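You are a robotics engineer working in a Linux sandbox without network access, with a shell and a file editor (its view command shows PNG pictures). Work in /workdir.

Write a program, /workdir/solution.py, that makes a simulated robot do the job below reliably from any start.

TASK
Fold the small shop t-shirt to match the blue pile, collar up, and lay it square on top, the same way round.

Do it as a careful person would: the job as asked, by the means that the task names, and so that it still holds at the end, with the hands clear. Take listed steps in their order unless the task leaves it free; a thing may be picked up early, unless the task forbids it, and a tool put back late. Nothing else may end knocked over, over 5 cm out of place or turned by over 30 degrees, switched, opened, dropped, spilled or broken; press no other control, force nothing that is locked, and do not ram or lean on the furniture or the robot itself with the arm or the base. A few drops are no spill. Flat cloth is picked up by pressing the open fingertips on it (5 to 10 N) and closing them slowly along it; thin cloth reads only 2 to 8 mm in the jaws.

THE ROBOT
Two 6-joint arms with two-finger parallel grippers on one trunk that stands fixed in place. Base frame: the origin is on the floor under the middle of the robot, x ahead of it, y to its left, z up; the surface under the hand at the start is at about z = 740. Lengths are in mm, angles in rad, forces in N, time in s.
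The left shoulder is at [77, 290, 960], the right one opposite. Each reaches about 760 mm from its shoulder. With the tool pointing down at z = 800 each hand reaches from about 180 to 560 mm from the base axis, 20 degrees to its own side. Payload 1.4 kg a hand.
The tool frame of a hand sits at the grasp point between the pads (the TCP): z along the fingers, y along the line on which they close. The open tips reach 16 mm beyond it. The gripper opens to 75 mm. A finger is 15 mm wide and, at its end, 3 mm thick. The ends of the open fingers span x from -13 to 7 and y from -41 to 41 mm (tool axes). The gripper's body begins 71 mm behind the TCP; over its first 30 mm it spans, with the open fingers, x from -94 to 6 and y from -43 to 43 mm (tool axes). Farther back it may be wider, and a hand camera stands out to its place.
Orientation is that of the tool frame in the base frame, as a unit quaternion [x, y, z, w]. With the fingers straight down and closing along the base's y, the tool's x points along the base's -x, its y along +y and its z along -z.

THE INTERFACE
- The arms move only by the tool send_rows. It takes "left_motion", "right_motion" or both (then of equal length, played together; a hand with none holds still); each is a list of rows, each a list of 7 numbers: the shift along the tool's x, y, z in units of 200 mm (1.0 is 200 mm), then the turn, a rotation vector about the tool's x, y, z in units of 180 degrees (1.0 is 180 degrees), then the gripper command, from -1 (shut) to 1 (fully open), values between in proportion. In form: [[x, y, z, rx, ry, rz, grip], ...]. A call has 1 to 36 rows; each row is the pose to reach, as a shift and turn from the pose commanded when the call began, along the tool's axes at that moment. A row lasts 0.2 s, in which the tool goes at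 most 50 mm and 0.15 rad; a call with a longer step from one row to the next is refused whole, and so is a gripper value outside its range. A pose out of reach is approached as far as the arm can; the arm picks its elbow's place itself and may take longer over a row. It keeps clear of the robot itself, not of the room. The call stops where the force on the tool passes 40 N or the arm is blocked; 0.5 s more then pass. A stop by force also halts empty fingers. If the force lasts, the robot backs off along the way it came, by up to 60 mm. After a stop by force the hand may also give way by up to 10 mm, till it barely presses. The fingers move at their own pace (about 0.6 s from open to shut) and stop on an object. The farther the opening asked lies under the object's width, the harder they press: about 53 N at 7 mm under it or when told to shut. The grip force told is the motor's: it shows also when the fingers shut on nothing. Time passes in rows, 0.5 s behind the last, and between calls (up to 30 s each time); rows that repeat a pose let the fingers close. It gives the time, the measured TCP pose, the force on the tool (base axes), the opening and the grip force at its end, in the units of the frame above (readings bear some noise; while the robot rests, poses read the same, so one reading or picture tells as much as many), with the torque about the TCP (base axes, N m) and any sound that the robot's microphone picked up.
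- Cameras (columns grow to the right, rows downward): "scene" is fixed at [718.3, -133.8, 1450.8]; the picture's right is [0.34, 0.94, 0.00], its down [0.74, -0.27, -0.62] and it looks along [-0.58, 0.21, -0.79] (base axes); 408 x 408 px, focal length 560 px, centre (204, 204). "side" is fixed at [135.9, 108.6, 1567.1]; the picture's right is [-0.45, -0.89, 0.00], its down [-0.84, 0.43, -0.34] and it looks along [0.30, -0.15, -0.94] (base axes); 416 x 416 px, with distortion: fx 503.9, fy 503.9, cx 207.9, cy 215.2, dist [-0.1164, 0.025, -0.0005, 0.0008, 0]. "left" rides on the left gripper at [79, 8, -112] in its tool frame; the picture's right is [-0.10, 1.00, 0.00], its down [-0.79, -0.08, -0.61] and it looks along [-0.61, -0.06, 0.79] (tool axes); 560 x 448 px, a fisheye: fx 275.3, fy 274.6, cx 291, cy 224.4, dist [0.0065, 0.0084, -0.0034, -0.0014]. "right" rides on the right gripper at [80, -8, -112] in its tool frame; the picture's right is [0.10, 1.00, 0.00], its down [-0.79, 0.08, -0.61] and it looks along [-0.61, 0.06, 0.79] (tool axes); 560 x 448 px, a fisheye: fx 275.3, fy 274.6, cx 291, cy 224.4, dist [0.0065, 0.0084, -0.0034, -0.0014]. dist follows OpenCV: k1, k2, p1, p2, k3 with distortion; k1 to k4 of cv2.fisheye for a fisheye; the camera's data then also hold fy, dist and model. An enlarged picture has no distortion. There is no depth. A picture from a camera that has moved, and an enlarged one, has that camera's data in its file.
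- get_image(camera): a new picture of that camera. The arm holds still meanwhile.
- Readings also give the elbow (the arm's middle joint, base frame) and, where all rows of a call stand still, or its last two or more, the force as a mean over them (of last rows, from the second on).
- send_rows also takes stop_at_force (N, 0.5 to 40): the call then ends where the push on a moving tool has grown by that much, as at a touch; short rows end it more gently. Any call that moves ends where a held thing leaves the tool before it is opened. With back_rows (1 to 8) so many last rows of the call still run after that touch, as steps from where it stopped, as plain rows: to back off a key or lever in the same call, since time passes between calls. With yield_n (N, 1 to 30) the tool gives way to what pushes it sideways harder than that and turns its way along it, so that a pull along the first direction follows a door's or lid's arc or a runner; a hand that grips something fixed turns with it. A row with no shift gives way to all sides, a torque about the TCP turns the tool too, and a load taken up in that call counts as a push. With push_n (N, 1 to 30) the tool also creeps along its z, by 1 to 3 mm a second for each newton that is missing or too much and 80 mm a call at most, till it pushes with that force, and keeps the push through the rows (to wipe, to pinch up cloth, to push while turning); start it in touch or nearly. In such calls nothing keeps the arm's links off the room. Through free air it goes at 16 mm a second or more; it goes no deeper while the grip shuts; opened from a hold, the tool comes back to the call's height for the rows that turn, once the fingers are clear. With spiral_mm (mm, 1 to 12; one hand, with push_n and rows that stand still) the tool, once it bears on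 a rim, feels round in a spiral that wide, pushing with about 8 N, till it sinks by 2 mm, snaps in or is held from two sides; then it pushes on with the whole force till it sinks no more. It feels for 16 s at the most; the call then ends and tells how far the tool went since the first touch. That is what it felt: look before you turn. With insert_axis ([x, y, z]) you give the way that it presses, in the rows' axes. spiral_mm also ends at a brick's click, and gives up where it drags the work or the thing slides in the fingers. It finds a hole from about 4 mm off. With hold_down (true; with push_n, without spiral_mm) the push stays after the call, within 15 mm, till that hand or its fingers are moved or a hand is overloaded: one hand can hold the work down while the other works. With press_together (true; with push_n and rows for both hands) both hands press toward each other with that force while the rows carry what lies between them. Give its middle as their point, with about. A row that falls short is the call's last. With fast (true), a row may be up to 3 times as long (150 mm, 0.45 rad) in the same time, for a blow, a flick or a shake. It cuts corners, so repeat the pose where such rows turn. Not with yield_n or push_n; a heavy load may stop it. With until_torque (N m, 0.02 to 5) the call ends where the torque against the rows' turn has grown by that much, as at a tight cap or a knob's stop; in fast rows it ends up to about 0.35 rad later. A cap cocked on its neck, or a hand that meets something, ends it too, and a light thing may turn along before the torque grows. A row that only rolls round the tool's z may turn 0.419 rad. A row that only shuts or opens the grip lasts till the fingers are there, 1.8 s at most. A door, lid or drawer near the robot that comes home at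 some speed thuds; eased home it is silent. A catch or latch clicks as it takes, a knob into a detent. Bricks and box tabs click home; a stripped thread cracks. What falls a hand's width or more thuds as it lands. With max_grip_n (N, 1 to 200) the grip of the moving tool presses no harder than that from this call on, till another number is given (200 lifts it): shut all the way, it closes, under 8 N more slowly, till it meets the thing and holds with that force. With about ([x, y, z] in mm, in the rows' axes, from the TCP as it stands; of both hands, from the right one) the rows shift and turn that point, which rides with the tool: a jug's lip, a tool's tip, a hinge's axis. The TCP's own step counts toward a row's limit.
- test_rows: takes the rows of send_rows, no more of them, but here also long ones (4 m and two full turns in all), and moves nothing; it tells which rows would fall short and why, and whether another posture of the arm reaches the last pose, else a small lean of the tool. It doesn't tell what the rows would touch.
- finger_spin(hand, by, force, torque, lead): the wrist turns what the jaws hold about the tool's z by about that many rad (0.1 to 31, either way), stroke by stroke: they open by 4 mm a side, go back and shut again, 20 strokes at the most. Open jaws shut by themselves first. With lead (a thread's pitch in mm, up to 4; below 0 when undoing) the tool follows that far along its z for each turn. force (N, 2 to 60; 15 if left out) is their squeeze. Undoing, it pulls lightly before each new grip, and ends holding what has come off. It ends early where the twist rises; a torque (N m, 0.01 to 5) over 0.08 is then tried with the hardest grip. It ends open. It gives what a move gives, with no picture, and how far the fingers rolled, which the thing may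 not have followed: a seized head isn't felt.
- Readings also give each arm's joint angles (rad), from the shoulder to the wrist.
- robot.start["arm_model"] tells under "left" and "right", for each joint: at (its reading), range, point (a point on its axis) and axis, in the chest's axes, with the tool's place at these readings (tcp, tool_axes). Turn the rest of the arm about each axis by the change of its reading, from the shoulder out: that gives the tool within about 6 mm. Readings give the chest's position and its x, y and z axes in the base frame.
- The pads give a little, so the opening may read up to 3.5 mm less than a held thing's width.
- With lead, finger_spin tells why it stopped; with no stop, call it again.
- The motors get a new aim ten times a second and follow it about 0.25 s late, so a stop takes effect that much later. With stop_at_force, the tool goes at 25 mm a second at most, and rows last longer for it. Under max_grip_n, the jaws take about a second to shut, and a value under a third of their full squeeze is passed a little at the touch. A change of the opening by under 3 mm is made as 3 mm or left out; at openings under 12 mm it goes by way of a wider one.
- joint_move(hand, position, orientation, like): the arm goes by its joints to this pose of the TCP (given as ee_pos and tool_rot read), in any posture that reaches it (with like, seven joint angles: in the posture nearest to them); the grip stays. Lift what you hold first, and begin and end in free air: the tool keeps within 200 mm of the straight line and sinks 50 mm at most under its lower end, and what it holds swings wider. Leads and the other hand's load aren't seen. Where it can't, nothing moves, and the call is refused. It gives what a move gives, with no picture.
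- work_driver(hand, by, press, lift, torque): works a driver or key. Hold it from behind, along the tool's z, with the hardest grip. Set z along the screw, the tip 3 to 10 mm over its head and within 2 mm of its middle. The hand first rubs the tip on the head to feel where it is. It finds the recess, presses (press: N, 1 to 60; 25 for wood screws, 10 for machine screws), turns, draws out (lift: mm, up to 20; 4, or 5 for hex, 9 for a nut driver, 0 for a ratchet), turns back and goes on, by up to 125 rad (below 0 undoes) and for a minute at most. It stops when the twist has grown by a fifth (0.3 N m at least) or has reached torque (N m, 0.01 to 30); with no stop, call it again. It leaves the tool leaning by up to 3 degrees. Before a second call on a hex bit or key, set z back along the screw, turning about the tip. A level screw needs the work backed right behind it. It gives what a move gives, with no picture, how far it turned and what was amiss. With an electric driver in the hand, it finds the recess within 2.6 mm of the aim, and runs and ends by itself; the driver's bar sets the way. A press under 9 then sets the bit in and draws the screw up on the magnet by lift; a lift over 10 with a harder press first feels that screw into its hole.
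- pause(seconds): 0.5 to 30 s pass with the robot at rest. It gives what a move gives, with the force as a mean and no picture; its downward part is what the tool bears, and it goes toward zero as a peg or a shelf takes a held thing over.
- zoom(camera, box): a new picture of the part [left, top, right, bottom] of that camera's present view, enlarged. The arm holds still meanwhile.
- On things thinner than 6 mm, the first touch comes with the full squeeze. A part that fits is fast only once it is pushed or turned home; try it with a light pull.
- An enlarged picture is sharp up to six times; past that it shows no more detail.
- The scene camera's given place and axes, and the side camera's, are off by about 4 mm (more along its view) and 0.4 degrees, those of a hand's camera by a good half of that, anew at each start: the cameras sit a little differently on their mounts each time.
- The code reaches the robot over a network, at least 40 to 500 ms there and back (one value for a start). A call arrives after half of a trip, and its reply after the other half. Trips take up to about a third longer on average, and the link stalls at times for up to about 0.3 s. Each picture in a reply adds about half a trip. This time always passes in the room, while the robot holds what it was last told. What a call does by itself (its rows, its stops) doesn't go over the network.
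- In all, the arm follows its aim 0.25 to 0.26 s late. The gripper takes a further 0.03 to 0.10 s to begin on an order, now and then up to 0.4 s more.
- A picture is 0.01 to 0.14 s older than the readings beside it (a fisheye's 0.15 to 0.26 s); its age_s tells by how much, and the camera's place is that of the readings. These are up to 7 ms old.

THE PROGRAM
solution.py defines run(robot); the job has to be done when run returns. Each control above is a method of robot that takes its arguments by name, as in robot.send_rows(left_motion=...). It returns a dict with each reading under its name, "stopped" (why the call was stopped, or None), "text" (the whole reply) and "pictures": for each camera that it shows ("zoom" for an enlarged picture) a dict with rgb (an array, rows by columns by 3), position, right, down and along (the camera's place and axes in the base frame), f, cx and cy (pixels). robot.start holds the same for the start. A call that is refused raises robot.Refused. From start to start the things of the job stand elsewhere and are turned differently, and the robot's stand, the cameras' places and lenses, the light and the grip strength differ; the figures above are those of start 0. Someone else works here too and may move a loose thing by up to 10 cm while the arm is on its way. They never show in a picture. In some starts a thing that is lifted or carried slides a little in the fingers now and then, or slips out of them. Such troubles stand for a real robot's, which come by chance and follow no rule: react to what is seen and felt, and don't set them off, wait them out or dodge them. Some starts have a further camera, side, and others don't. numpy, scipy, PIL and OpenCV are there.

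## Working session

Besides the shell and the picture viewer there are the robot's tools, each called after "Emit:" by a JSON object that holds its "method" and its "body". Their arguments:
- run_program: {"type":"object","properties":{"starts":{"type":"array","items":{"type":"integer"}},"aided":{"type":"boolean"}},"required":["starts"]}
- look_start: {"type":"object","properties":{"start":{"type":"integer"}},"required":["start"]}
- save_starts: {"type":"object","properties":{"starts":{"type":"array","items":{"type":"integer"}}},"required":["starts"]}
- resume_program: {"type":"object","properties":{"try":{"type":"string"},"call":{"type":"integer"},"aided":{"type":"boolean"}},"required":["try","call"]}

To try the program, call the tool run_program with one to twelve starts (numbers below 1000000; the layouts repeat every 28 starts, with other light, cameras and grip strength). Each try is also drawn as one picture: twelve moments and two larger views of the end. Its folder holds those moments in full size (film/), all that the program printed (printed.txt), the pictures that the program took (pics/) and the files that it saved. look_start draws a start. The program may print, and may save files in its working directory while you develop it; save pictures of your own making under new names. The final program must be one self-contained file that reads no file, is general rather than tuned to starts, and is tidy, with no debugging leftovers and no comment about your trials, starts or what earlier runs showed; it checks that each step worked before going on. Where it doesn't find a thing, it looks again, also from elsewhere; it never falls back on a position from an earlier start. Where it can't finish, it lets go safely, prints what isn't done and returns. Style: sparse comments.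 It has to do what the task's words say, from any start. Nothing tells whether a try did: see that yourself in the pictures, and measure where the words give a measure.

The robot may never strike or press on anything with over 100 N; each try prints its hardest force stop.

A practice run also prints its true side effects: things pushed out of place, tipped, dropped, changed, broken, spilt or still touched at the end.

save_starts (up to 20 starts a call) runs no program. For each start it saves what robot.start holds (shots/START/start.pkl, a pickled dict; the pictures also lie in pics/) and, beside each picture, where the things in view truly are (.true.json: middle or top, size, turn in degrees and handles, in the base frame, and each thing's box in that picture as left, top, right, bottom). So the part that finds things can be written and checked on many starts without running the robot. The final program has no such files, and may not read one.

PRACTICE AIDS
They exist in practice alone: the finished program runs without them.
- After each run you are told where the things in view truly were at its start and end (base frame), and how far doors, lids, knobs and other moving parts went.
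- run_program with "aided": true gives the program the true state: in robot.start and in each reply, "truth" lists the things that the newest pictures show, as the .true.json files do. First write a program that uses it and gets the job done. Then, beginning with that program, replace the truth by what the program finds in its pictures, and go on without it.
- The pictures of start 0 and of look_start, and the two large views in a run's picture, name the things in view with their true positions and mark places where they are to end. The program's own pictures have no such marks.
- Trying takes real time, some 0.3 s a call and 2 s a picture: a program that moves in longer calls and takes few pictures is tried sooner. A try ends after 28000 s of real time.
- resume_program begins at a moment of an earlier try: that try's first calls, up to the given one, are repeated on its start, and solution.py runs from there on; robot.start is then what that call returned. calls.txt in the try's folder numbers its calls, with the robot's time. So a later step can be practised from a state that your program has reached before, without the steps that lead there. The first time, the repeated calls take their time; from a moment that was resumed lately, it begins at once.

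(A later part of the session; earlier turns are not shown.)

```bash
cd /workdir; for d in runs/079_*; do echo $d; grep -v "press " $d/log.txt | cut -c1-230; done
```

```text
runs/079_start675
  skim  #13 t=18/25 r tip=[ 313. -153.  752.] err=[ -0.  26. -17.] cmd=[-9.  9. -2.] rerr=[-1. -2. -0.] F=[ 1. -2. -0.] w=46.9
320 old   0 z0 l1 g10 F0,5 | 0 z0 l1 g10 F1,6 | 1 z0 l7 g8 F4,6 | 2 z0 l13 g5 F7,7 | 10 z0 l13 g2 F5,4 | 14 z0 l16 g2 F8,5 | 25 z0 l11 g2 F2,-0
  skim  #28 t=35/44 r tip=[ 309. -150.  752.] err=[ -4.  30. -18.] cmd=[-7.  7. -2.] rerr=[-2. -1.  0.] F=[ 1. -1.  2.] w=46.9
320 ease  0 z0 l-3 g12 F-0,7 | 0 z0 l-3 g4 F-1,4 | 2 z1 l2 g4 F3,3 | 3 z0 l8 g4 F5,4 | 4 z-0 l14 g2 F8,4 | 12 z-0 l14 g2 F2,2 | 15 z-0 l18 g3 F9,7 | 30 z-0 l9 g2 F2,2
320 lag   0 z0 l1 g11 F1,6 | 0 z0 l1 g11 F1,6 | 1 z1 l7 g8 F4,6 | 2 z0 l13 g5 F8,6 | 6 z0 l15 g2 F4,1 | 21 z2 l4 g1 F1,1
320 both  0 z0 l-2 g11 F-1,5 | 0 z0 l-2 g4 F0,3 | 2 z0 l3 g4 F3,4 | 3 z0 l9 g3 F6,4 | 5 z-0 l15 g2 F6,4 | 14 z-0 l9 g0 F2,-2 | 17 z0 l14 g2 F7,4 | 30 z0 l6 g1 F0,1
  MISSED the finger does not slide under the cloth
  skim the finger does not slide under the cloth #76 t=91/75 r tip=[ 313. -143.  750.] err=[  6.   6. -20.] cmd=[-10.  39.  -2.] rerr=[-7. -1. -3.] F=[  1. -17.  16.] w=47.5
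missed the finger does not slide under the cloth
310 old   0 z0 l3 g12 F3,8 | 0 z0 l3 g12 F4,11 | 1 z1 l9 g6 F7,8 | 1 z0 l16 g2 F9,7 | 3 z-0 l21 g1 F11,9 | 4 z-1 l27 g1 F12,12 | 5 z-1 l33 g2 F15,15 | 5 z-1 l33 g2 F14,14 | 4 z-1 l34 g2 F14,13 | 6 z-2 l39 g1 F17,18 | 5 z-2 l40 g2 
  MISSED the finger does not slide under the cloth
  skim the finger does not slide under the cloth #95 t=113/87 r tip=[ 312. -142.  750.] err=[  5.   7. -20.] cmd=[-8. 36. -2.] rerr=[-6. -1. -2.] F=[ -0. -15.  16.] w=47.4
missed the finger does not slide under the cloth
310 ease  0 z0 l0 g10 F-0,6 | 1 z0 l-1 g4 F1,4 | 2 z1 l5 g4 F4,5 | 2 z0 l12 g1 F7,6 | 4 z-0 l17 g2 F10,10 | 4 z-1 l24 g1 F12,11 | 5 z-1 l30 g1 F15,13 | 6 z-2 l36 g2 F16,16 | 6 z-2 l36 g2 F16,16 | 6 z-2 l36 g2 F15,16 | 6 z-2 l36 g2
310 lag   0 z0 l-1 g13 F2,10 | 0 z-0 l-1 g12 F3,10 | 1 z0 l6 g6 F6,8 | 2 z1 l12 g2 F8,7 | 3 z0 l18 g1 F9,8 | 19 z3 l3 g0 F0,1 | 21 z3 l4 g2 F0,2
310 both  0 z0 l-1 g10 F0,6 | 0 z1 l-1 g5 F0,4 | 1 z1 l5 g4 F4,4 | 2 z1 l11 g3 F7,7 | 3 z-0 l17 g1 F10,8 | 18 z3 l4 g0 F-1,1 | 22 z3 l4 g2 F1,2
  skim  #137 t=162/115 r tip=[ 341. -149.  752.] err=[  1.  20. -17.] cmd=[-5.  8. -4.] rerr=[-0. -1.  0.] F=[ 2. -4.  4.] w=46.9
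345 old   0 z0 l1 g9 F1,6 | 0 z0 l1 g10 F1,6 | 2 z0 l6 g7 F4,5 | 2 z0 l12 g5 F7,7 | 13 z0 l9 g2 F1,0 | 20 z1 l9 g4 F4,4
  skim  #150 t=176/124 r tip=[ 340. -149.  752.] err=[ -1.  20. -18.] cmd=[-5.  7. -3.] rerr=[-0. -1. -0.] F=[ 3. -3.  4.] w=46.9
345 ease  0 z0 l1 g11 F1,6 | 0 z0 l1 g4 F-0,3 | 3 z1 l5 g5 F4,4 | 3 z1 l12 g3 F6,4 | 11 z0 l11 g2 F3,2 | 21 z0 l7 g3 F3,4
345 lag   0 z0 l0 g12 F1,6 | 1 z0 l-0 g12 F1,6 | 1 z0 l6 g8 F5,6 | 3 z0 l12 g6 F7,6 | 5 z-0 l16 g2 F5,3 | 20 z1 l4 g-0 F0,1 | 22 z1 l4 g2 F1,1
345 both  0 z0 l0 g12 F1,7 | -1 z1 l1 g5 F1,4 | 1 z1 l6 g4 F3,4 | 2 z1 l12 g3 F6,4 | 7 z-0 l14 g2 F10,16 | 22 z2 l4 g-3 F1,-0
runs/079_start679
  skim  #14 t=20/11 r tip=[ 314. -159.  754.] err=[  0.  21. -16.] cmd=[-12.  18.  -3.] rerr=[-2. -1. -1.] F=[ 5. -8.  8.] w=47.3
320 old   0 z0 l1 g11 F1,7 | 0 z0 l1 g11 F1,6 | 2 z0 l6 g8 F4,6 | 3 z0 l12 g5 F7,7 | 5 z0 l18 g2 F8,5 | 13 z1 l17 g2 F8,5 | 18 z0 l18 g2 F4,1 | 21 z0 l20 g3 F9,8
  skim  #30 t=39/22 r tip=[ 308. -149.  755.] err=[ -5.  30. -15.] cmd=[-5.  6. -4.] rerr=[-1. -1.  0.] F=[ 0. -1.  2.] w=47.1
320 ease  0 z0 l0 g12 F0,6 | 0 z0 l0 g4 F0,4 | 2 z1 l5 g3 F4,3 | 3 z0 l11 g3 F6,4 | 5 z0 l17 g2 F7,5 | 11 z-0 l18 g2 F8,5 | 18 z-0 l17 g2 F8,16 | 19 z-0 l17 g2 F7,6 | 32 z1 l7 g4 F1,2
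320 lag   0 z0 l1 g12 F2,6 | 0 z-0 l1 g11 F0,7 | 2 z0 l6 g8 F4,7 | 4 z1 l11 g4 F6,6 | 6 z0 l16 g1 F8,12 | 14 z1 l11 g-1 F3,3 | 17 z1 l15 g0 F7,5 | 29 z2 l7 g-0 F1,0
320 both  0 z0 l-1 g11 F1,6 | 0 z1 l-1 g5 F0,4 | 2 z1 l4 g4 F4,4 | 3 z1 l10 g3 F6,4 | 4 z0 l16 g1 F8,5 | 15 z1 l9 g-1 F4,3 | 18 z1 l12 g2 F6,4 | 19 z1 l16 g1 F7,6 | 24 z1 l13 g-1 F5,3
  MISSED the finger does not slide under the cloth
  skim the finger does not slide under the cloth #80 t=101/58 r tip=[ 310. -142.  753.] err=[  3.   7. -17.] cmd=[-10.  39.  -2.] rerr=[-7. -0. -3.] F=[  2. -16.  17.] w=47.5
missed the finger does not slide under the cloth
310 old   0 z0 l4 g11 F5,9 | 0 z0 l4 g11 F4,10 | 1 z1 l10 g5 F5,7 | 2 z0 l16 g2 F8,9 | 4 z-0 l21 g2 F12,11 | 4 z-1 l28 g1 F13,14 | 5 z-2 l34 g1 F14,16 | 6 z-2 l33 g2 F14,15 | 6 z-2 l33 g2 F14,14 | 6 z-2 l33 g2 F14,14 | 7 z-3 l39 g
  MISSED the finger does not slide under the cloth
  skim the finger does not slide under the cloth #99 t=125/71 r tip=[ 311. -140.  753.] err=[  4.   9. -17.] cmd=[-6. 33. -2.] rerr=[-6. -1. -2.] F=[  1. -14.  16.] w=47.5
missed the finger does not slide under the cloth
310 ease  0 z0 l-0 g12 F1,8 | 0 z1 l-1 g5 F1,4 | 2 z1 l5 g4 F4,5 | 3 z0 l11 g2 F7,7 | 4 z0 l16 g2 F8,8 | 5 z-0 l22 g2 F10,11 | 7 z-1 l28 g1 F12,12 | 8 z-2 l34 g1 F14,14 | 8 z-2 l34 g2 F14,15 | 8 z-3 l34 g2 F15,15 | 8 z-3 l34 g2 F1
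310 lag   0 z0 l1 g11 F0,6 | 0 z0 l0 g11 F1,6 | 2 z0 l5 g7 F4,7 | 3 z0 l11 g4 F6,7 | 4 z-0 l17 g1 F8,6 | 19 z3 l4 g0 F0,1 | 21 z3 l5 g2 F2,1
310 both  0 z0 l-1 g12 F1,8 | 0 z1 l-1 g5 F0,4 | 2 z1 l4 g4 F4,4 | 3 z1 l9 g3 F6,5 | 4 z0 l16 g2 F8,7 | 5 z-0 l18 g-2 F9,6 | 21 z3 l4 g-3 F1,-2
  skim  #141 t=177/100 r tip=[ 342. -148.  755.] err=[  2.  21. -15.] cmd=[-7. 12. -5.] rerr=[-1. -1. -1.] F=[ 2. -5.  5.] w=47.1
345 old   0 z0 l1 g11 F-0,6 | 0 z0 l1 g11 F1,7 | 3 z1 l5 g8 F4,6 | 4 z1 l11 g5 F6,6 | 5 z0 l17 g2 F8,5 | 17 z1 l12 g2 F2,-0 | 21 z1 l13 g5 F5,5
  skim  #156 t=195/112 r tip=[ 338. -131.  757.] err=[ -3.  38. -13.] cmd=[-5.  3. -5.] rerr=[-0. -1.  1.] F=[ 0. -0.  2.] w=47.1
345 ease  0 z0 l1 g12 F-0,7 | 1 z1 l-0 g5 F0,3 | 3 z1 l5 g5 F3,4 | 3 z0 l11 g3 F6,6 | 5 z0 l17 g2 F8,5 | 13 z0 l16 g2 F8,8 | 15 z0 l21 g2 F6,3 | 39 z2 l4 g5 F0,2
345 lag   0 z0 l-1 g11 F0,6 | 0 z-1 l-1 g11 F-0,6 | 2 z0 l4 g8 F3,7 | 3 z1 l10 g5 F6,5 | 5 z-0 l16 g2 F7,4 | 14 z1 l9 g0 F1,-0 | 17 z1 l14 g2 F6,4 | 31 z1 l5 g2 F1,0
345 both  0 z0 l-0 g13 F1,8 | -0 z1 l-0 g5 F0,4 | 2 z1 l5 g4 F3,3 | 3 z1 l11 g3 F6,6 | 4 z0 l16 g1 F8,6 | 18 z1 l5 g-1 F1,0 | 21 z1 l7 g1 F3,2
runs/079_start687
  skim  #14 t=22/12 r tip=[ 312. -155.  754.] err=[ -1.  25. -16.] cmd=[-11.  10.  -2.] rerr=[-1. -2. -0.] F=[ 3. -2.  2.] w=47.2
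320 old   0 z0 l1 g14 F1,9 | 0 z0 l1 g12 F2,8 | 1 z1 l6 g7 F6,6 | 2 z1 l12 g5 F6,7 | 7 z1 l15 g2 F9,10 | 14 z1 l15 g2 F8,13 | 24 z1 l12 g2 F2,2
  skim  #29 t=42/24 r tip=[ 313. -153.  754.] err=[ -0.  27. -16.] cmd=[-10.  10.  -3.] rerr=[-2. -2.  0.] F=[ 2. -1.  2.] w=47.2
320 ease  0 z0 l-2 g12 F0,7 | 0 z1 l-2 g5 F0,5 | 2 z1 l3 g4 F3,3 | 3 z1 l9 g3 F5,4 | 4 z1 l15 g2 F7,5 | 13 z0 l13 g2 F7,10 | 17 z0 l16 g2 F8,7 | 26 z1 l12 g3 F1,2
320 lag   0 z0 l2 g11 F1,6 | -0 z0 l2 g11 F0,7 | 2 z0 l7 g7 F5,6 | 3 z0 l13 g4 F8,6 | 7 z0 l15 g2 F6,3 | 16 z1 l10 g1 F1,-1 | 22 z2 l9 g3 F6,4
320 both  0 z0 l-2 g11 F-0,6 | 0 z1 l-2 g5 F0,4 | 2 z1 l3 g5 F3,4 | 4 z1 l9 g3 F5,5 | 7 z1 l13 g2 F4,2 | 11 z1 l14 g2 F7,4 | 21 z1 l9 g1 F5,5
  skim  #70 t=99/56 r tip=[ 309. -124.  757.] err=[  2.  25. -13.] cmd=[-6.  3. -5.] rerr=[ 0. -1.  0.] F=[ 1. -1.  2.] w=47.2
310 old   0 z0 l3 g9 F2,7 | -0 z-0 l3 g9 F2,7 | 1 z0 l10 g5 F5,6 | 2 z0 l15 g2 F7,8 | 19 z2 l5 g3 F0,2 | 24 z2 l3 g5 F1,2
  skim  #85 t=120/67 r tip=[ 309. -118.  755.] err=[  2.  31. -15.] cmd=[-6. 10. -4.] rerr=[-2. -1. -0.] F=[ 1. -4.  6.] w=47.2
310 ease  0 z0 l-0 g11 F1,7 | 0 z1 l-0 g5 F1,4 | 2 z1 l5 g4 F5,6 | 3 z0 l11 g2 F7,6 | 4 z-0 l17 g1 F8,7 | 5 z-1 l22 g2 F11,10 | 6 z-2 l28 g1 F13,12 | 31 z0 l10 g4 F4,6
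310 lag   0 z0 l0 g10 F1,6 | 0 z0 l-0 g10 F0,7 | 2 z0 l5 g7 F5,7 | 3 z0 l11 g2 F7,7 | 5 z0 l17 g2 F8,7 | 20 z3 l3 g1 F0,1
310 both  0 z0 l-1 g12 F1,8 | 0 z1 l-2 g5 F1,5 | 2 z1 l4 g3 F4,4 | 3 z1 l10 g2 F6,5 | 4 z0 l16 g1 F7,7 | 19 z3 l4 g1 F-0,1 | 21 z2 l5 g3 F1,1
  skim  #128 t=179/100 r tip=[ 340. -137.  756.] err=[  0.  32. -14.] cmd=[-6.  5. -3.] rerr=[-0. -1.  1.] F=[2. 0. 0.] w=47.2
345 old   0 z0 l1 g15 F0,7 | 1 z0 l0 g12 F1,7 | 1 z1 l6 g9 F5,6 | 3 z1 l12 g6 F6,6 | 7 z1 l15 g3 F5,3 | 14 z1 l14 g3 F3,1 | 20 z1 l16 g5 F7,7 | 32 z2 l6 g3 F0,0
  skim  #142 t=198/112 r tip=[ 341. -143.  755.] err=[  1.  27. -15.] cmd=[-7.  7. -3.] rerr=[-1. -1.  0.] F=[ 4. -4.  6.] w=47.2
345 ease  0 z0 l-1 g12 F-1,7 | 0 z1 l-1 g5 F-0,3 | 2 z1 l4 g5 F3,4 | 3 z1 l10 g4 F6,6 | 6 z0 l14 g2 F6,5 | 12 z0 l15 g2 F6,6 | 26 z1 l8 g3 F4,6
345 lag   0 z0 l1 g11 F-0,6 | 0 z0 l1 g11 F-0,6 | 2 z1 l6 g10 F6,7 | 3 z1 l12 g5 F7,6 | 9 z0 l13 g2 F4,1 | 19 z1 l9 g2 F5,4 | 21 z1 l10 g2 F3,-0
345 both  0 z0 l0 g11 F0,6 | 0 z1 l0 g5 F0,4 | 2 z1 l6 g4 F5,4 | 3 z1 l12 g3 F5,5 | 11 z1 l10 g2 F2,3 | 17 z1 l12 g2 F4,3 | 24 z2 l10 g3 F5,5
runs/079_start690
  skim  #13 t=17/10 r tip=[ 314. -159.  753.] err=[  1.  20. -17.] cmd=[-10.  10.  -4.] rerr=[-0. -2. -1.] F=[ 2. -6.  6.] w=47.0
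320 old   0 z0 l-0 g10 F0,7 | 0 z0 l-0 g11 F-0,6 | 2 z0 l5 g7 F3,6 | 3 z0 l11 g4 F7,6 | 8 z0 l13 g2 F8,6 | 17 z0 l11 g2 F2,-2 | 21 z0 l12 g4 F6,6
  skim  #27 t=32/19 r tip=[ 316. -157.  752.] err=[  3.  22. -18.] cmd=[-11.  10.  -3.] rerr=[-2. -2. -0.] F=[ 3. -2.  1.] w=47.0
320 ease  0 z0 l-0 g11 F1,6 | 0 z0 l-1 g4 F-0,3 | 2 z1 l4 g4 F4,4 | 3 z0 l11 g4 F7,5 | 9 z0 l12 g2 F3,-0 | 11 z-0 l16 g3 F7,7 | 23 z0 l12 g3 F2,1
320 lag   0 z0 l-0 g14 F1,9 | -0 z0 l0 g12 F1,8 | 1 z1 l6 g8 F5,7 | 2 z1 l12 g3 F6,6 | 7 z1 l14 g2 F6,5 | 17 z1 l9 g1 F3,2 | 19 z1 l12 g2 F4,0
320 both  0 z0 l0 g10 F-1,6 | 0 z0 l0 g4 F1,4 | 2 z0 l5 g3 F3,4 | 3 z0 l12 g3 F6,6 | 8 z0 l13 g2 F6,5 | 15 z0 l13 g2 F6,8 | 21 z-0 l13 g1 F5,4
  skim  #69 t=79/47 r tip=[ 307. -128.  754.] err=[  0.  21. -16.] cmd=[-5.  3. -5.] rerr=[ 0. -1.  0.] F=[-1. -1.  2.] w=47.0
310 old   0 z0 l4 g12 F3,12 | 0 z0 l4 g12 F4,12 | 1 z0 l10 g5 F6,7 | 12 z1 l6 g3 F0,2 | 22 z2 l3 g5 F1,2
  skim  #83 t=94/55 r tip=[ 309. -126.  754.] err=[  2.  23. -16.] cmd=[-4.  4. -4.] rerr=[-0. -1.  0.] F=[-1. -1.  3.] w=47.0
310 ease  0 z0 l-1 g12 F1,8 | -0 z0 l-1 g4 F-0,3 | 2 z0 l4 g4 F4,4 | 3 z-0 l10 g3 F7,7 | 3 z-1 l17 g1 F8,10 | 22 z1 l5 g4 F1,3
310 lag   0 z0 l-2 g13 F2,10 | -0 z0 l-1 g12 F2,8 | 0 z0 l5 g7 F6,7 | 2 z0 l11 g4 F8,8 | 6 z0 l14 g2 F3,1 | 20 z2 l4 g2 F0,1
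310 both  0 z0 l1 g11 F2,9 | 0 z1 l1 g5 F2,5 | 5 z1 l2 g3 F2,1 | 12 z1 l2 g4 F0,2 | 21 z0 l1 g5 F1,2
  skim  #123 t=138/80 r tip=[ 342. -145.  752.] err=[  2.  24. -18.] cmd=[-6.  6. -4.] rerr=[-0. -1.  0.] F=[ 2. -2.  1.] w=47.0
345 old   0 z0 l-1 g12 F-0,6 | 0 z0 l-1 g12 F-1,6 | 2 z0 l4 g9 F3,5 | 3 z0 l10 g7 F7,6 | 5 z0 l14 g4 F7,7 | 18 z0 l8 g2 F2,-0 | 23 z-0 l7 g4 F2,1
  skim  #137 t=153/89 r tip=[ 341. -146.  752.] err=[  1.  23. -17.] cmd=[-8.  9. -3.] rerr=[-1. -1. -0.] F=[ 2. -3.  3.] w=47.0
345 ease  0 z0 l-1 g13 F1,6 | 0 z1 l-1 g5 F-1,4 | 2 z1 l4 g5 F2,3 | 3 z1 l11 g4 F6,5 | 7 z1 l13 g2 F6,5 | 15 z1 l13 g2 F4,2 | 24 z1 l11 g3 F4,3
345 lag   0 z0 l-0 g12 F1,6 | 0 z0 l-0 g12 F2,7 | 2 z0 l5 g8 F5,6 | 3 z0 l11 g6 F6,7 | 8 z-0 l13 g2 F4,2 | 17 z0 l11 g2 F2,-0 | 19 z0 l14 g4 F7,5 | 25 z-0 l11 g2 F2,-1
345 both  0 z0 l-1 g13 F1,7 | 0 z1 l-1 g5 F0,4 | 2 z1 l4 g4 F2,3 | 3 z0 l10 g3 F7,5 | 8 z0 l12 g2 F6,7 | 12 z0 l15 g2 F5,3 | 20 z0 l11 g0 F5,4
```

```bash
cd /workdir && ls && ls src && wc -l src/*.py && cat src/a_base.py src/b_view.py
```

```text
__pycache__
base.txt
beam.py
berth.py
berth2.py
build.py
cal1.pkl
cal1.py
cal2.py
cam.py
crn.py
dry.py
dryall.sh
e1.py
e2.py
e3.py
final.sh
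final_060.py
judge.py
kin.py
layouts.pkl
lib0.py
mid.py
mont.py
o1.py
ov.py
pair.py
pics
piles.py
runs
shots
slant.py
slv.py
sn.py
snaps.py
solution.py
src
src_old
src_v1
src_v2
src_v3
src_v4
src_v5
src_v6
src_v7
src_v8
src_v9
st.py
start0
stiff.py
sum.sh
survey.py
sv.py
t1.py
t2.py
tab.py
tab2.py
tab3.py
tab4.py
tab5.py
tcal.py
tile.py
tl.py
tp.py
tp2.py
tpl.py
v
a_base.py
b_view.py
c_hands.py
d_job.py
dbg.py
e10.py
e11.py
e12.py
e13.py
e14.py
e15.py
e16.py
e17.py
e18.py
e19.py
e20.py
e4.py
e5.py
e6.py
e7.py
e8.py
e9.py
f1.py
f2.py
g1.py
g2.py
g3.py
g4.py
x_common.py
z_run.py
   182 src/a_base.py
   273 src/b_view.py
   175 src/c_hands.py
   471 src/d_job.py
   108 src/dbg.py
    17 src/e10.py
    12 src/e11.py
    16 src/e12.py
    23 src/e13.py
    26 src/e14.py
    29 src/e15.py
    26 src/e16.py
    32 src/e17.py
    23 src/e18.py
    15 src/e19.py
    38 src/e20.py
    40 src/e4.py
    15 src/e5.py
    14 src/e6.py
    27 src/e7.py
    34 src/e8.py
    39 src/e9.py
     4 src/f1.py
    17 src/f2.py
    20 src/g1.py
    14 src/g2.py
    16 src/g3.py
    77 src/g4.py
    83 src/x_common.py
    13 src/z_run.py
  1879 total
"""Fold a t-shirt that lies face down and lay it square on the pile of folded ones."""
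from contextlib import suppress
from functools import partial

import cv2
import numpy as np
from scipy.spatial.transform import Rotation

HANDS = ("left", "right")
SIDE = {"left": 1, "right": -1}
TABLE = 740.0
CLOTH = TABLE + 2
UP = np.array([0.0, 0.0, 1.0])
TIP = np.array([-2.0, 0.0, 16.0])
JOINTS = [0, 1, 3, 4, 5, 6]
QUARTERS = (0.25, 0.5, 0.75, 1)
STRAIGHTEST_ELBOW = 0.7
EMPTY = 0.4  # shut fingers that read less hold nothing


class Failed(Exception):
    """The job cannot go on."""


class Missed(Failed):
    """A step went amiss and may be tried again."""


def turn(vector):
    return cv2.Rodrigues(np.asarray(vector, float))[0]


def turn_between(a, b):
    return Rotation.from_matrix(b @ a.T).as_rotvec()


def skew(v):
    return np.array([[0, -v[2], v[1]], [v[2], 0, -v[0]], [-v[1], v[0], 0]])


def unit(v):
    return np.asarray(v, float) / (np.linalg.norm(v) + 1e-12)


def heading(v):
    return np.degrees(np.arctan2(v[1], v[0]))


def wrap(angle, period=360):
    return (angle + period / 2) % period - period / 2


def spin(angle):
    c, s = np.cos(np.radians(angle)), np.sin(np.radians(angle))
    return np.array([[c, -s], [s, c]])


def toward(angle):
    return np.append(spin(angle)[:, 0], 0)


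def at_height(p, z):
    return np.array([p[0], p[1], z], float)


def attitude(yaw, tilt=0.0, roll=0.0, lean=0.0):
    """Fingers down, tilted toward the heading yaw and leaning to its left; unrolled, they close across it."""
    R = Rotation.from_euler("ZYZ", [yaw, -tilt, roll], degrees=True).as_matrix() @ np.diag([-1.0, 1, -1])
    return R @ turn([-np.radians(lean), 0, 0])


def sideways(hand, yaw, inward, lean=0.0):
    """Fingers closing along the heading yaw and leaning that way, tilted toward the other hand's side."""
    return attitude(yaw - 90 * SIDE[hand], inward, lean=lean * SIDE[hand])


def blend(a, b, t):
    return turn(turn_between(a, b) * t) @ a


class Frame:
    """A place on the table: u runs toward the collar, v to the left of it."""

    def __init__(self, origin, angle):
        self.origin, self.angle = np.array(origin[:2], float), float(angle)

    def __call__(self, u, v, z=CLOTH):
        return at_height(self.origin + spin(self.angle) @ [u, v], z)

    def place(self, points):
        return self.origin + points @ spin(self.angle).T

    def local(self, points):
        return (np.asarray(points)[..., :2] - self.origin) @ spin(self.angle)


class Arm:
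    """Kinematics, and a linear model of how the true hand differs from the one that is read."""

    # joint offsets, tool mount, sag of the pitch joints, base mount
    PRIOR = np.r_[0.008, 0.012, 0.025, 0.05, 0.035, 0.05, np.repeat([0.03, 3, 0.02, 0.005, 5], 3)]

    def __init__(self, name, start):
        model = start["arm_model"][name]
        chest, axes = np.array(start["chest position"]), np.array(start["chest axes"]).T
        self.at = np.array(model["at"])[JOINTS]
        self.low, self.high = np.array(model["range"])[JOINTS].T + [[0.06], [-0.06]]
        self.low[2] = STRAIGHTEST_ELBOW
        self.points = chest + np.array(model["point"])[JOINTS] @ axes.T
        self.axes = np.array([unit(axes @ model["axis"][j]) for j in JOINTS])
        self.tcp = chest + axes @ model["tcp"]
        self.tool = Rotation.from_matrix(axes @ np.array(model["tool_axes"]).T).as_matrix()
        self.base = self.points[0][:2]
        self.error = np.zeros(len(self.PRIOR))

    def forward(self, q):
        """The TCP and its attitude as read, their Jacobian, and a point on each joint's axis."""
        R, t, points, axes = np.eye(3), np.zeros(3), [], []
        for point, axis, angle in zip(self.points, self.axes, q - self.at):
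            points.append(R @ point + t)
            axes.append(R @ axis)
            step = turn(axis * angle)
            t, R = t + R @ (point - step @ point), R @ step
        P, points, axes = R @ self.tcp + t, np.array(points), np.array(axes)
        return P, R @ self.tool, np.vstack([axes.T, np.cross(axes, P - points).T]), points

    def basis(self, P, R, J, points):
        """The turn and shift at the TCP that each error term causes."""
        outward = unit(at_height(points[3] - points[0], 0))
        masses = [(points[2], 0.8), (points[3], 0.7), ((P + points[4]) / 2, 1.0)]
        load = [sum(m * (p - points[k + 1]) @ outward for p, m in masses[k:]) / 1000 for k in range(3)]
        tool, mount = np.zeros((6, 6)), np.eye(6)
        tool[:3, :3] = tool[3:, 3:] = R
        mount[3:, :3] = -skew(P - points[0])
        return np.hstack([J, tool, J[:, 1:4] * load, mount])

    def tip(self, q):
        """The true place and attitude of the fingertips, and their Jacobian."""
        P, R, J, points = self.forward(q)
        twist = self.basis(P, R, J, points) @ self.error
        R = turn(twist[:3]) @ R
        return P + twist[3:] + R @ TIP, R, np.vstack([J[:3], J[3:] - skew(R @ TIP) @ J[:3]])

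    def solve(self, tip, R, q=None):
        """Joint angles that bring the fingertips to tip, in the attitude R or the nearest to it."""
        if q is None:
            q = np.array([np.radians(self.bearing(tip)) * self.axes[0][2], 0.6, 1.7, 0.6, np.pi / 2, 0])
        weight = np.array([15.0] * 3 + [1] * 3)
        for _ in range(40):
            p, r, J = self.tip(q)
            miss, J = np.r_[turn_between(r, R), tip - p] * weight, J * weight[:, None]
            for _ in range(3):
                step = np.linalg.solve(J.T @ J + 10 * np.eye(6), J.T @ miss)
                blocked = (q <= self.low) & (step < 0) | (q >= self.high) & (step > 0)
                if not blocked.any():
                    break
                J[:, blocked] = 0
            q = np.clip(q + step * 0.4 / max(0.4, np.abs(step).max()), self.low, self.high)
            if np.abs(step).max() < 2e-3:
                break
        return q

    def strain(self, tip, R):
        """How far a pose lies out of reach, in degrees plus millimetres."""
        p, r, _ = self.tip(self.solve(tip, R))
        return np.linalg.norm(p - tip) + np.degrees(np.linalg.norm(turn_between(r, R)))

    def stance(self, tip, yaw):
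        """The most upright attitude that reaches the tip; near the trunk it tilts back to keep the camera clear."""
        beyond = tip + 15 * toward(self.bearing(tip)) + 15 * UP
        tilts = range(-15 if tip[0] < 330 else 0, 42, 3)
        return attitude(yaw, next((t for t in tilts if self.strain(beyond, attitude(yaw, t)) < 1.5), 42))

    def easy(self, tip, yaw, lean=0.0):
        """The tip, and an attitude that is tilted only when it is very near or far."""
        return tip, attitude(yaw, np.interp(self.distance(tip), (170, 260, 480, 600), (-18, 2, 2, 18)), lean=lean)

    def bearing(self, p):
        return heading(p[:2] - self.base)

    def distance(self, p):
        return np.linalg.norm(p[:2] - self.base)


class View:
    """A picture, its camera's pose, and which of its pixels show cloth or table."""

    def __init__(self, picture, arm=None, q=None, extra=np.zeros(6)):
        self.picture, self.arm = picture, arm
        self.given = np.array(picture["position"], float), np.c_[picture["right"], picture["down"], picture["along"]]
        self.pivot, self.basis = self.given[0], None
        if arm:
            self.pivot, self.basis = arm.forward(q)[0], arm.basis(*arm.forward(q))
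        self.extra = extra
        self.update()
        rgb = cv2.GaussianBlur(picture["rgb"].astype(np.float32), (0, 0), 0.8)
        self.blueness = (rgb[..., 2] - rgb[..., 0]) / (rgb.sum(2) + 15)
        self.blue = cv2.morphologyEx(np.uint8(self.blueness > 0.11), cv2.MORPH_OPEN, np.ones((3, 3), np.uint8))
        self.wood = np.uint8(self.blueness < -0.12)
        self.border = self.edges()
        red = rgb[..., 0] / (np.median(rgb[..., 0][self.blue > 0]) + 1 if self.blue.any() else 255)
        self.pale = np.uint8((red > 2) & (self.wood == 0))

    def update(self):
        twist = self.extra + (self.basis @ self.arm.error if self.arm else 0)
        R = turn(twist[:3])
        self.position, self.axes = self.pivot + twist[3:] + R @ (self.given[0] - self.pivot), R @ self.given[1]

    def project(self, points):
        c = self.picture
        x, y, z = np.moveaxis((np.asarray(points, float) - self.position) @ self.axes, -1, 0)
        k = c.get("dist")
        if c.get("model") == "fisheye":
            r = np.hypot(x, y) + 1e-9
            t = np.arctan2(r, z)
            gain = t * np.polyval([*k[3::-1], 1], t * t) / r
            a, b, seen = x * gain, y * gain, t < 1.05
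        else:
            a, b = x / np.maximum(z, 1e-3), y / np.maximum(z, 1e-3)
            r2 = a * a + b * b
            seen = (z > 0) & (r2 < 1.2)
            if k is not None:
                gain = np.polyval([k[4], k[1], k[0], 1], r2)
                a, b = (a * gain + 2 * k[2] * a * b + k[3] * (r2 + 2 * a * a),
                        b * gain + 2 * k[3] * a * b + k[2] * (r2 + 2 * b * b))
        return np.where(seen, c["cx"] + c["f"] * a, -99), np.where(seen, c["cy"] + c.get("fy", c["f"]) * b, -99)

    def rays(self, pixels):
        c = self.picture
        p = (pixels - [c["cx"], c["cy"]]) / [c["f"], c.get("fy", c["f"])]
        k = c.get("dist")
        if c.get("model") == "fisheye":
            t = r = np.linalg.norm(p, axis=1) + 1e-9
            for _ in range(5):
                t = r / np.polyval([*k[3::-1], 1], t * t)
            return np.c_[p * (np.sin(t) / r)[:, None], np.cos(t)]
        if k is not None and len(p):
            p = cv2.undistortPoints(p[:, None], np.eye(3), np.array(k, float))[:, 0]
        d = np.c_[p, np.ones(len(p))]
        return d / np.linalg.norm(d, axis=1)[:, None]

    def on_plane(self, rays, z):
        d = rays @ self.axes.T
        return self.position + d * ((z - self.position[2]) / np.minimum(d[:, 2], -0.05))[:, None]

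    def sample(self, image, points):
        u, v = self.project(points)
        return cv2.remap(image, np.float32(u - 0.5), np.float32(v - 0.5), cv2.INTER_LINEAR)

    def edges(self):
        """Rays to the border between cloth and table, and to points just outside it."""
        s, kernel = self.blueness, np.ones((7, 7), np.uint8)
        near = (cv2.dilate(self.blue, kernel) & cv2.dilate(self.wood, kernel)).astype(bool)
        slope = np.dstack(np.gradient(cv2.GaussianBlur(s, (0, 0), 1.5))[::-1])
        pixels, outward = [], []
        for dx, dy in ((1, 0), (0, 1)):
            a, b = s[:-1, :-1], s[dy:s.shape[0] - 1 + dy, dx:s.shape[1] - 1 + dx]
            y, x = np.nonzero((a * b < 0) & near[:-1, :-1])
            pixels.append(np.c_[x, y] + 0.5 + np.outer(a[y, x] / (a[y, x] - b[y, x]), [dx, dy]))
            outward.append(-slope[y, x])
        pixels, outward = np.vstack(pixels)[::2], np.vstack(outward)[::2]
        outward /= np.linalg.norm(outward, axis=1)[:, None] + 1e-9
        return self.rays(pixels), self.rays(pixels + outward[:, ::-1] * [1, -1])

    def ground_edges(self, z):
        """Border points on the plane z, their outward normals, the sight's slope along these, and a pixel's size."""
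        rays, along = self.border
        points = self.on_plane(rays, z)
        tangent = (self.on_plane(along, z) - points)[:, :2]
        normals = tangent[:, ::-1] * [1, -1] / (np.linalg.norm(tangent, axis=1)[:, None] + 1e-9)
        sight = points - self.position
        slope = -(sight[:, :2] * normals).sum(1) / sight[:, 2]
        return points, normals, slope, np.linalg.norm(sight, axis=1) / self.picture["f"] * np.hypot(1, slope)


class Map:
    """The plane z from above, as the votes of several views: above 0 cloth, below 0 table."""

    LOW, HIGH = np.array([60.0, -900.0]), np.array([960.0, 900.0])

    def __init__(self, views, z, cell, ignore=None):
        self.cell = cell
        x, y = np.meshgrid(*[np.arange(a, b, cell) for a, b in zip(self.LOW, self.HIGH)], indexing="ij")
        self.points = np.dstack([x, y, np.full(x.shape, z)])
        self.votes, total = np.zeros(x.shape), np.zeros(x.shape)
        for view in views:
            sight = self.points - view.position
            weight = sight[..., 2] ** 2 / (sight ** 2).sum(2) ** 2 * view.picture["f"] ** 2
            vote = view.sample(np.float32(view.blue) - view.wood, self.points)
            self.votes += weight * vote
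            total += weight * np.abs(vote)
        self.votes /= total + 1e-3
        if ignore is not None:
            self.votes[self.inside(ignore)] = 0

    def square(self, half):
        return np.ones((int(half / self.cell) * 2 + 1,) * 2, np.uint8)

    def inside(self, polygon):
        return filled((polygon - self.LOW) / self.cell, self.votes.shape) > 0

    def agreement(self, polygon, spot, radius):
        """How well the votes along the polygon's border, near the spot, bear it out, from -1 to 1."""
        inside = self.inside(polygon)
        band = cv2.morphologyEx(np.uint8(inside), cv2.MORPH_GRADIENT, self.square(35)) > 0
        near = np.linalg.norm(self.points[..., :2] - spot[:2], axis=2) < radius
        votes = (self.votes * (2 * inside - 1))[band & near]
        return votes.sum() / (np.abs(votes).sum() + 20)

    def search(self, polygon, angles):
        """The frame in which the polygon matches the cloth best, and how well, from -1 to 1."""
        middle = (polygon.min(0) + polygon.max(0)) / 2
        half = int((np.linalg.norm(polygon - middle, axis=1).max() + 40) / self.cell)
        best = None, -1
        for angle in angles:
            shape = filled((polygon - middle) @ spin(angle).T / self.cell + half, (2 * half + 1,) * 2)
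            kernel = np.float32(2 * shape) - cv2.dilate(shape, self.square(40))
            score = cv2.filter2D(self.votes, -1, kernel / np.abs(kernel).sum(), borderType=cv2.BORDER_CONSTANT)
            i = np.unravel_index(score.argmax(), score.shape)
            if score[i] > best[1]:
                best = Frame(Frame(self.points[i], angle)(*-middle), angle), score[i]
        return best


class Edges:
    """The border of cloth in several views, taken as a roll of this radius that lies at height z."""

    def __init__(self, views, z=CLOTH, radius=0.0, least_slope=-2.5, spot=np.zeros(2), within=np.inf):
        points, normals, slope, blur = map(np.concatenate, zip(*(v.ground_edges(z + radius) for v in views)))
        near = np.linalg.norm(points[:, :2] - spot[:2], axis=1) < within
        keep = near & (slope > least_slope) & (slope < 2.5) & (blur < 8)
        self.points = (points[:, :2] - normals * (radius * (np.hypot(1, slope) - 1))[:, None])[keep]
        self.normals, self.blur = normals[keep], np.hypot(blur, radius * slope)[keep]

    def fit(self, shape, frame, spread, size=(), size_spread=(), gates=(14, 10, 7, 5, 3, 3)):
        """Refine the frame and the size parameters of the polygon shape(*size)."""
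        def polygon(x):
            return Frame(x[:2], x[2]).place(shape(*x[3:]))
        start, prior = np.r_[frame.origin, frame.angle, size], np.r_[spread, spread, spread / 2, size_spread]
        x = start
        for gate in gates:
            k, t, distance, facing = nearest_sides(self.points, self.normals, polygon(x))
            scale = np.hypot(gate, self.blur)
            weight = (distance < 4 * scale) / (1 + (distance / scale) ** 2) / (5 * scale) ** 2
            misses = np.array([((self.points - p[k] - t[:, None] * (np.roll(p, -1, 0) - p)[k]) * facing).sum(1)
                               for p in map(polygon, np.vstack([x, x + 0.1 * np.eye(len(x))]))])
            J = (misses[1:] - misses[0]) / 0.1
            gradient = J * weight @ misses[0] + (x - start) / prior ** 2
            x = x - np.linalg.solve(J * weight @ J.T + np.diag(prior ** -2.0), gradient)
        return Frame(x[:2], x[2]), x[3:]

    def reach(self, frame, near, far):
        """How far along u the middle of the border that faces that way lies, between near and far."""
        u, v = frame.local(self.points).T
        keep = (self.normals @ spin(frame.angle)[:, 0] > 0.5) & (u > near) & (u < far) & (np.abs(v) < 80)
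        if keep.sum() < 5:
            return None
        order = np.argsort(u[keep])
        weight = np.cumsum(self.blur[keep][order] ** -2.0)
        return u[keep][order][np.searchsorted(weight, weight[-1] / 2)]


class Shirt:
    """The outline of the flat shirt, from the hem's corner round to the middle of the neck."""

    NECK = [(490, 70), (503, 56), (490, 35), (485, 0)]
    TYPICAL = np.array([(0, 182), (294, 183), (279, 219), (383, 283), (452, 168), *NECK], float)

    def __init__(self, frame):
        self.frame, self.half = frame, self.TYPICAL.copy()

    def outline(self):
        return joined(self.half, self.half)


def print_place(views, frame, z):
    """Where the print lies on a folded shirt, in its frame; None if there is none to be seen."""
    grid = np.dstack(np.meshgrid(np.arange(-92, 93, 4.0), np.arange(-92, 93, 4.0)))
    points = np.dstack([frame.place(grid), np.full(grid.shape[:2], z)])
    pale, blue = (sum(v.sample(np.float32(getattr(v, kind)), points) for v in views) for kind in ("pale", "blue"))
    marked = pale > 0.4 * np.maximum(pale + blue, 1)
    return grid[marked].mean(0) if marked.sum() > 15 else None


def joined(left, right):
    return np.vstack([left, right[-2::-1] * [1, -1]])


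def rectangle(length, width):
    return np.array([(-1, 1), (1, 1), (1, -1), (-1, -1)]) * [length / 2, width / 2]


def filled(polygon, shape):
    return cv2.fillPoly(np.zeros(shape, np.uint8), [np.int32(polygon[:, ::-1].round())], 1)


def nearest_sides(points, normals, polygon):
    """For each point the nearest side that faces its way: index, fraction along, distance, normal."""
    sides = np.roll(polygon, -1, 0) - polygon
    facing = sides[:, ::-1] * [-1, 1] / np.linalg.norm(sides, axis=1)[:, None]
    offset = points[:, None] - polygon
    t = np.clip((offset * sides).sum(2) / (sides ** 2).sum(1), 0, 1)
    distance = np.linalg.norm(offset - t[..., None] * sides, axis=2) + 1e3 * (normals @ facing.T < 0.6)
    k = distance.argmin(1)
    rows = np.arange(len(k))
    return k, t[rows, k], distance[rows, k], facing[k]


def calibrate(shirt, views, arms):
    """Fit the shirt's place and shape and the errors of arms and cameras to the outlines seen."""
    n, m = len(shirt.half), len(Arm.PRIOR)
    first_view = 5 + 2 * n + 2 * m
    free = np.full((n, 2), 4.0)
    free[0, 0] = free[-1, 1] = 0.01
    prior = np.r_[500, 500, 1, 0.05, 0.05, free.ravel(), Arm.PRIOR, Arm.PRIOR,
                  np.concatenate([[0.005] * 3 + [1.5] * 3 if v.arm else [0.005] * 3 + [3] * 3 for v in views])]
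    x, guess = np.zeros(len(prior)), shirt.frame
    vertex = np.r_[np.arange(n), np.arange(n - 2, -1, -1)]
    mirror = np.c_[np.ones(2 * n - 1), np.where(np.arange(2 * n - 1) < n, 1, -1)]
    slots = {arm: slice(5 + 2 * n + i * m, 5 + 2 * n + (i + 1) * m) for i, arm in enumerate(arms.values())}
    for gate in (40, 30, 20, 12, 8, 5, 3, 2, 2, 2, None):
        shirt.frame = Frame(guess.origin + x[:2], guess.angle + np.degrees(x[2]))
        shirt.half = Shirt.TYPICAL * (1 + x[3:5]) + x[5:5 + 2 * n].reshape(n, 2)
        for arm, slot in slots.items():
            arm.error = x[slot].copy()
        for i, view in enumerate(views):
            view.extra = x[first_view + 6 * i:first_view + 6 * i + 6].copy()
            view.update()
        if gate is None:
            return shirt
        H, g = np.diag(prior ** -2.0), -x / prior ** 2
        polygon, R = shirt.outline(), spin(shirt.frame.angle)
        for i, view in enumerate(views):
            points, normals, _, blur = view.ground_edges(CLOTH)
            local = shirt.frame.local(points)
            k, t, distance, facing = nearest_sides(local, normals @ R, polygon)
            miss = ((local - polygon[k]) * facing).sum(1)
            J = np.zeros((len(k), len(x)))
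            normal = facing @ R.T
            J[:, :2], J[:, 2] = -normal, local[:, 1] * facing[:, 0] - local[:, 0] * facing[:, 1]
            for end, share in ((k, 1 - t), ((k + 1) % len(polygon), t)):
                pull = -facing * mirror[end] * share[:, None]
                J[:, 3:5] += pull * Shirt.TYPICAL[vertex[end]]
                for axis in (0, 1):
                    J[np.arange(len(k)), 5 + 2 * vertex[end] + axis] += pull[:, axis]
            sight = points - view.position
            push = np.c_[normal, -(sight[:, :2] * normal).sum(1) / sight[:, 2]]
            twist = np.c_[np.cross(points - view.pivot, push), push]
            J[:, first_view + 6 * i:first_view + 6 * i + 6] = twist
            if view.arm:
                J[:, slots[view.arm]] = twist @ view.basis
            scale = np.hypot(gate, blur)
            weight = (distance < 4 * scale) / (1 + (distance / scale) ** 2) / (5 * scale) ** 2
            H, g = H + J.T @ (J * weight[:, None]), g - J.T @ (weight * miss)
        x = x + np.linalg.solve(H, g)
```

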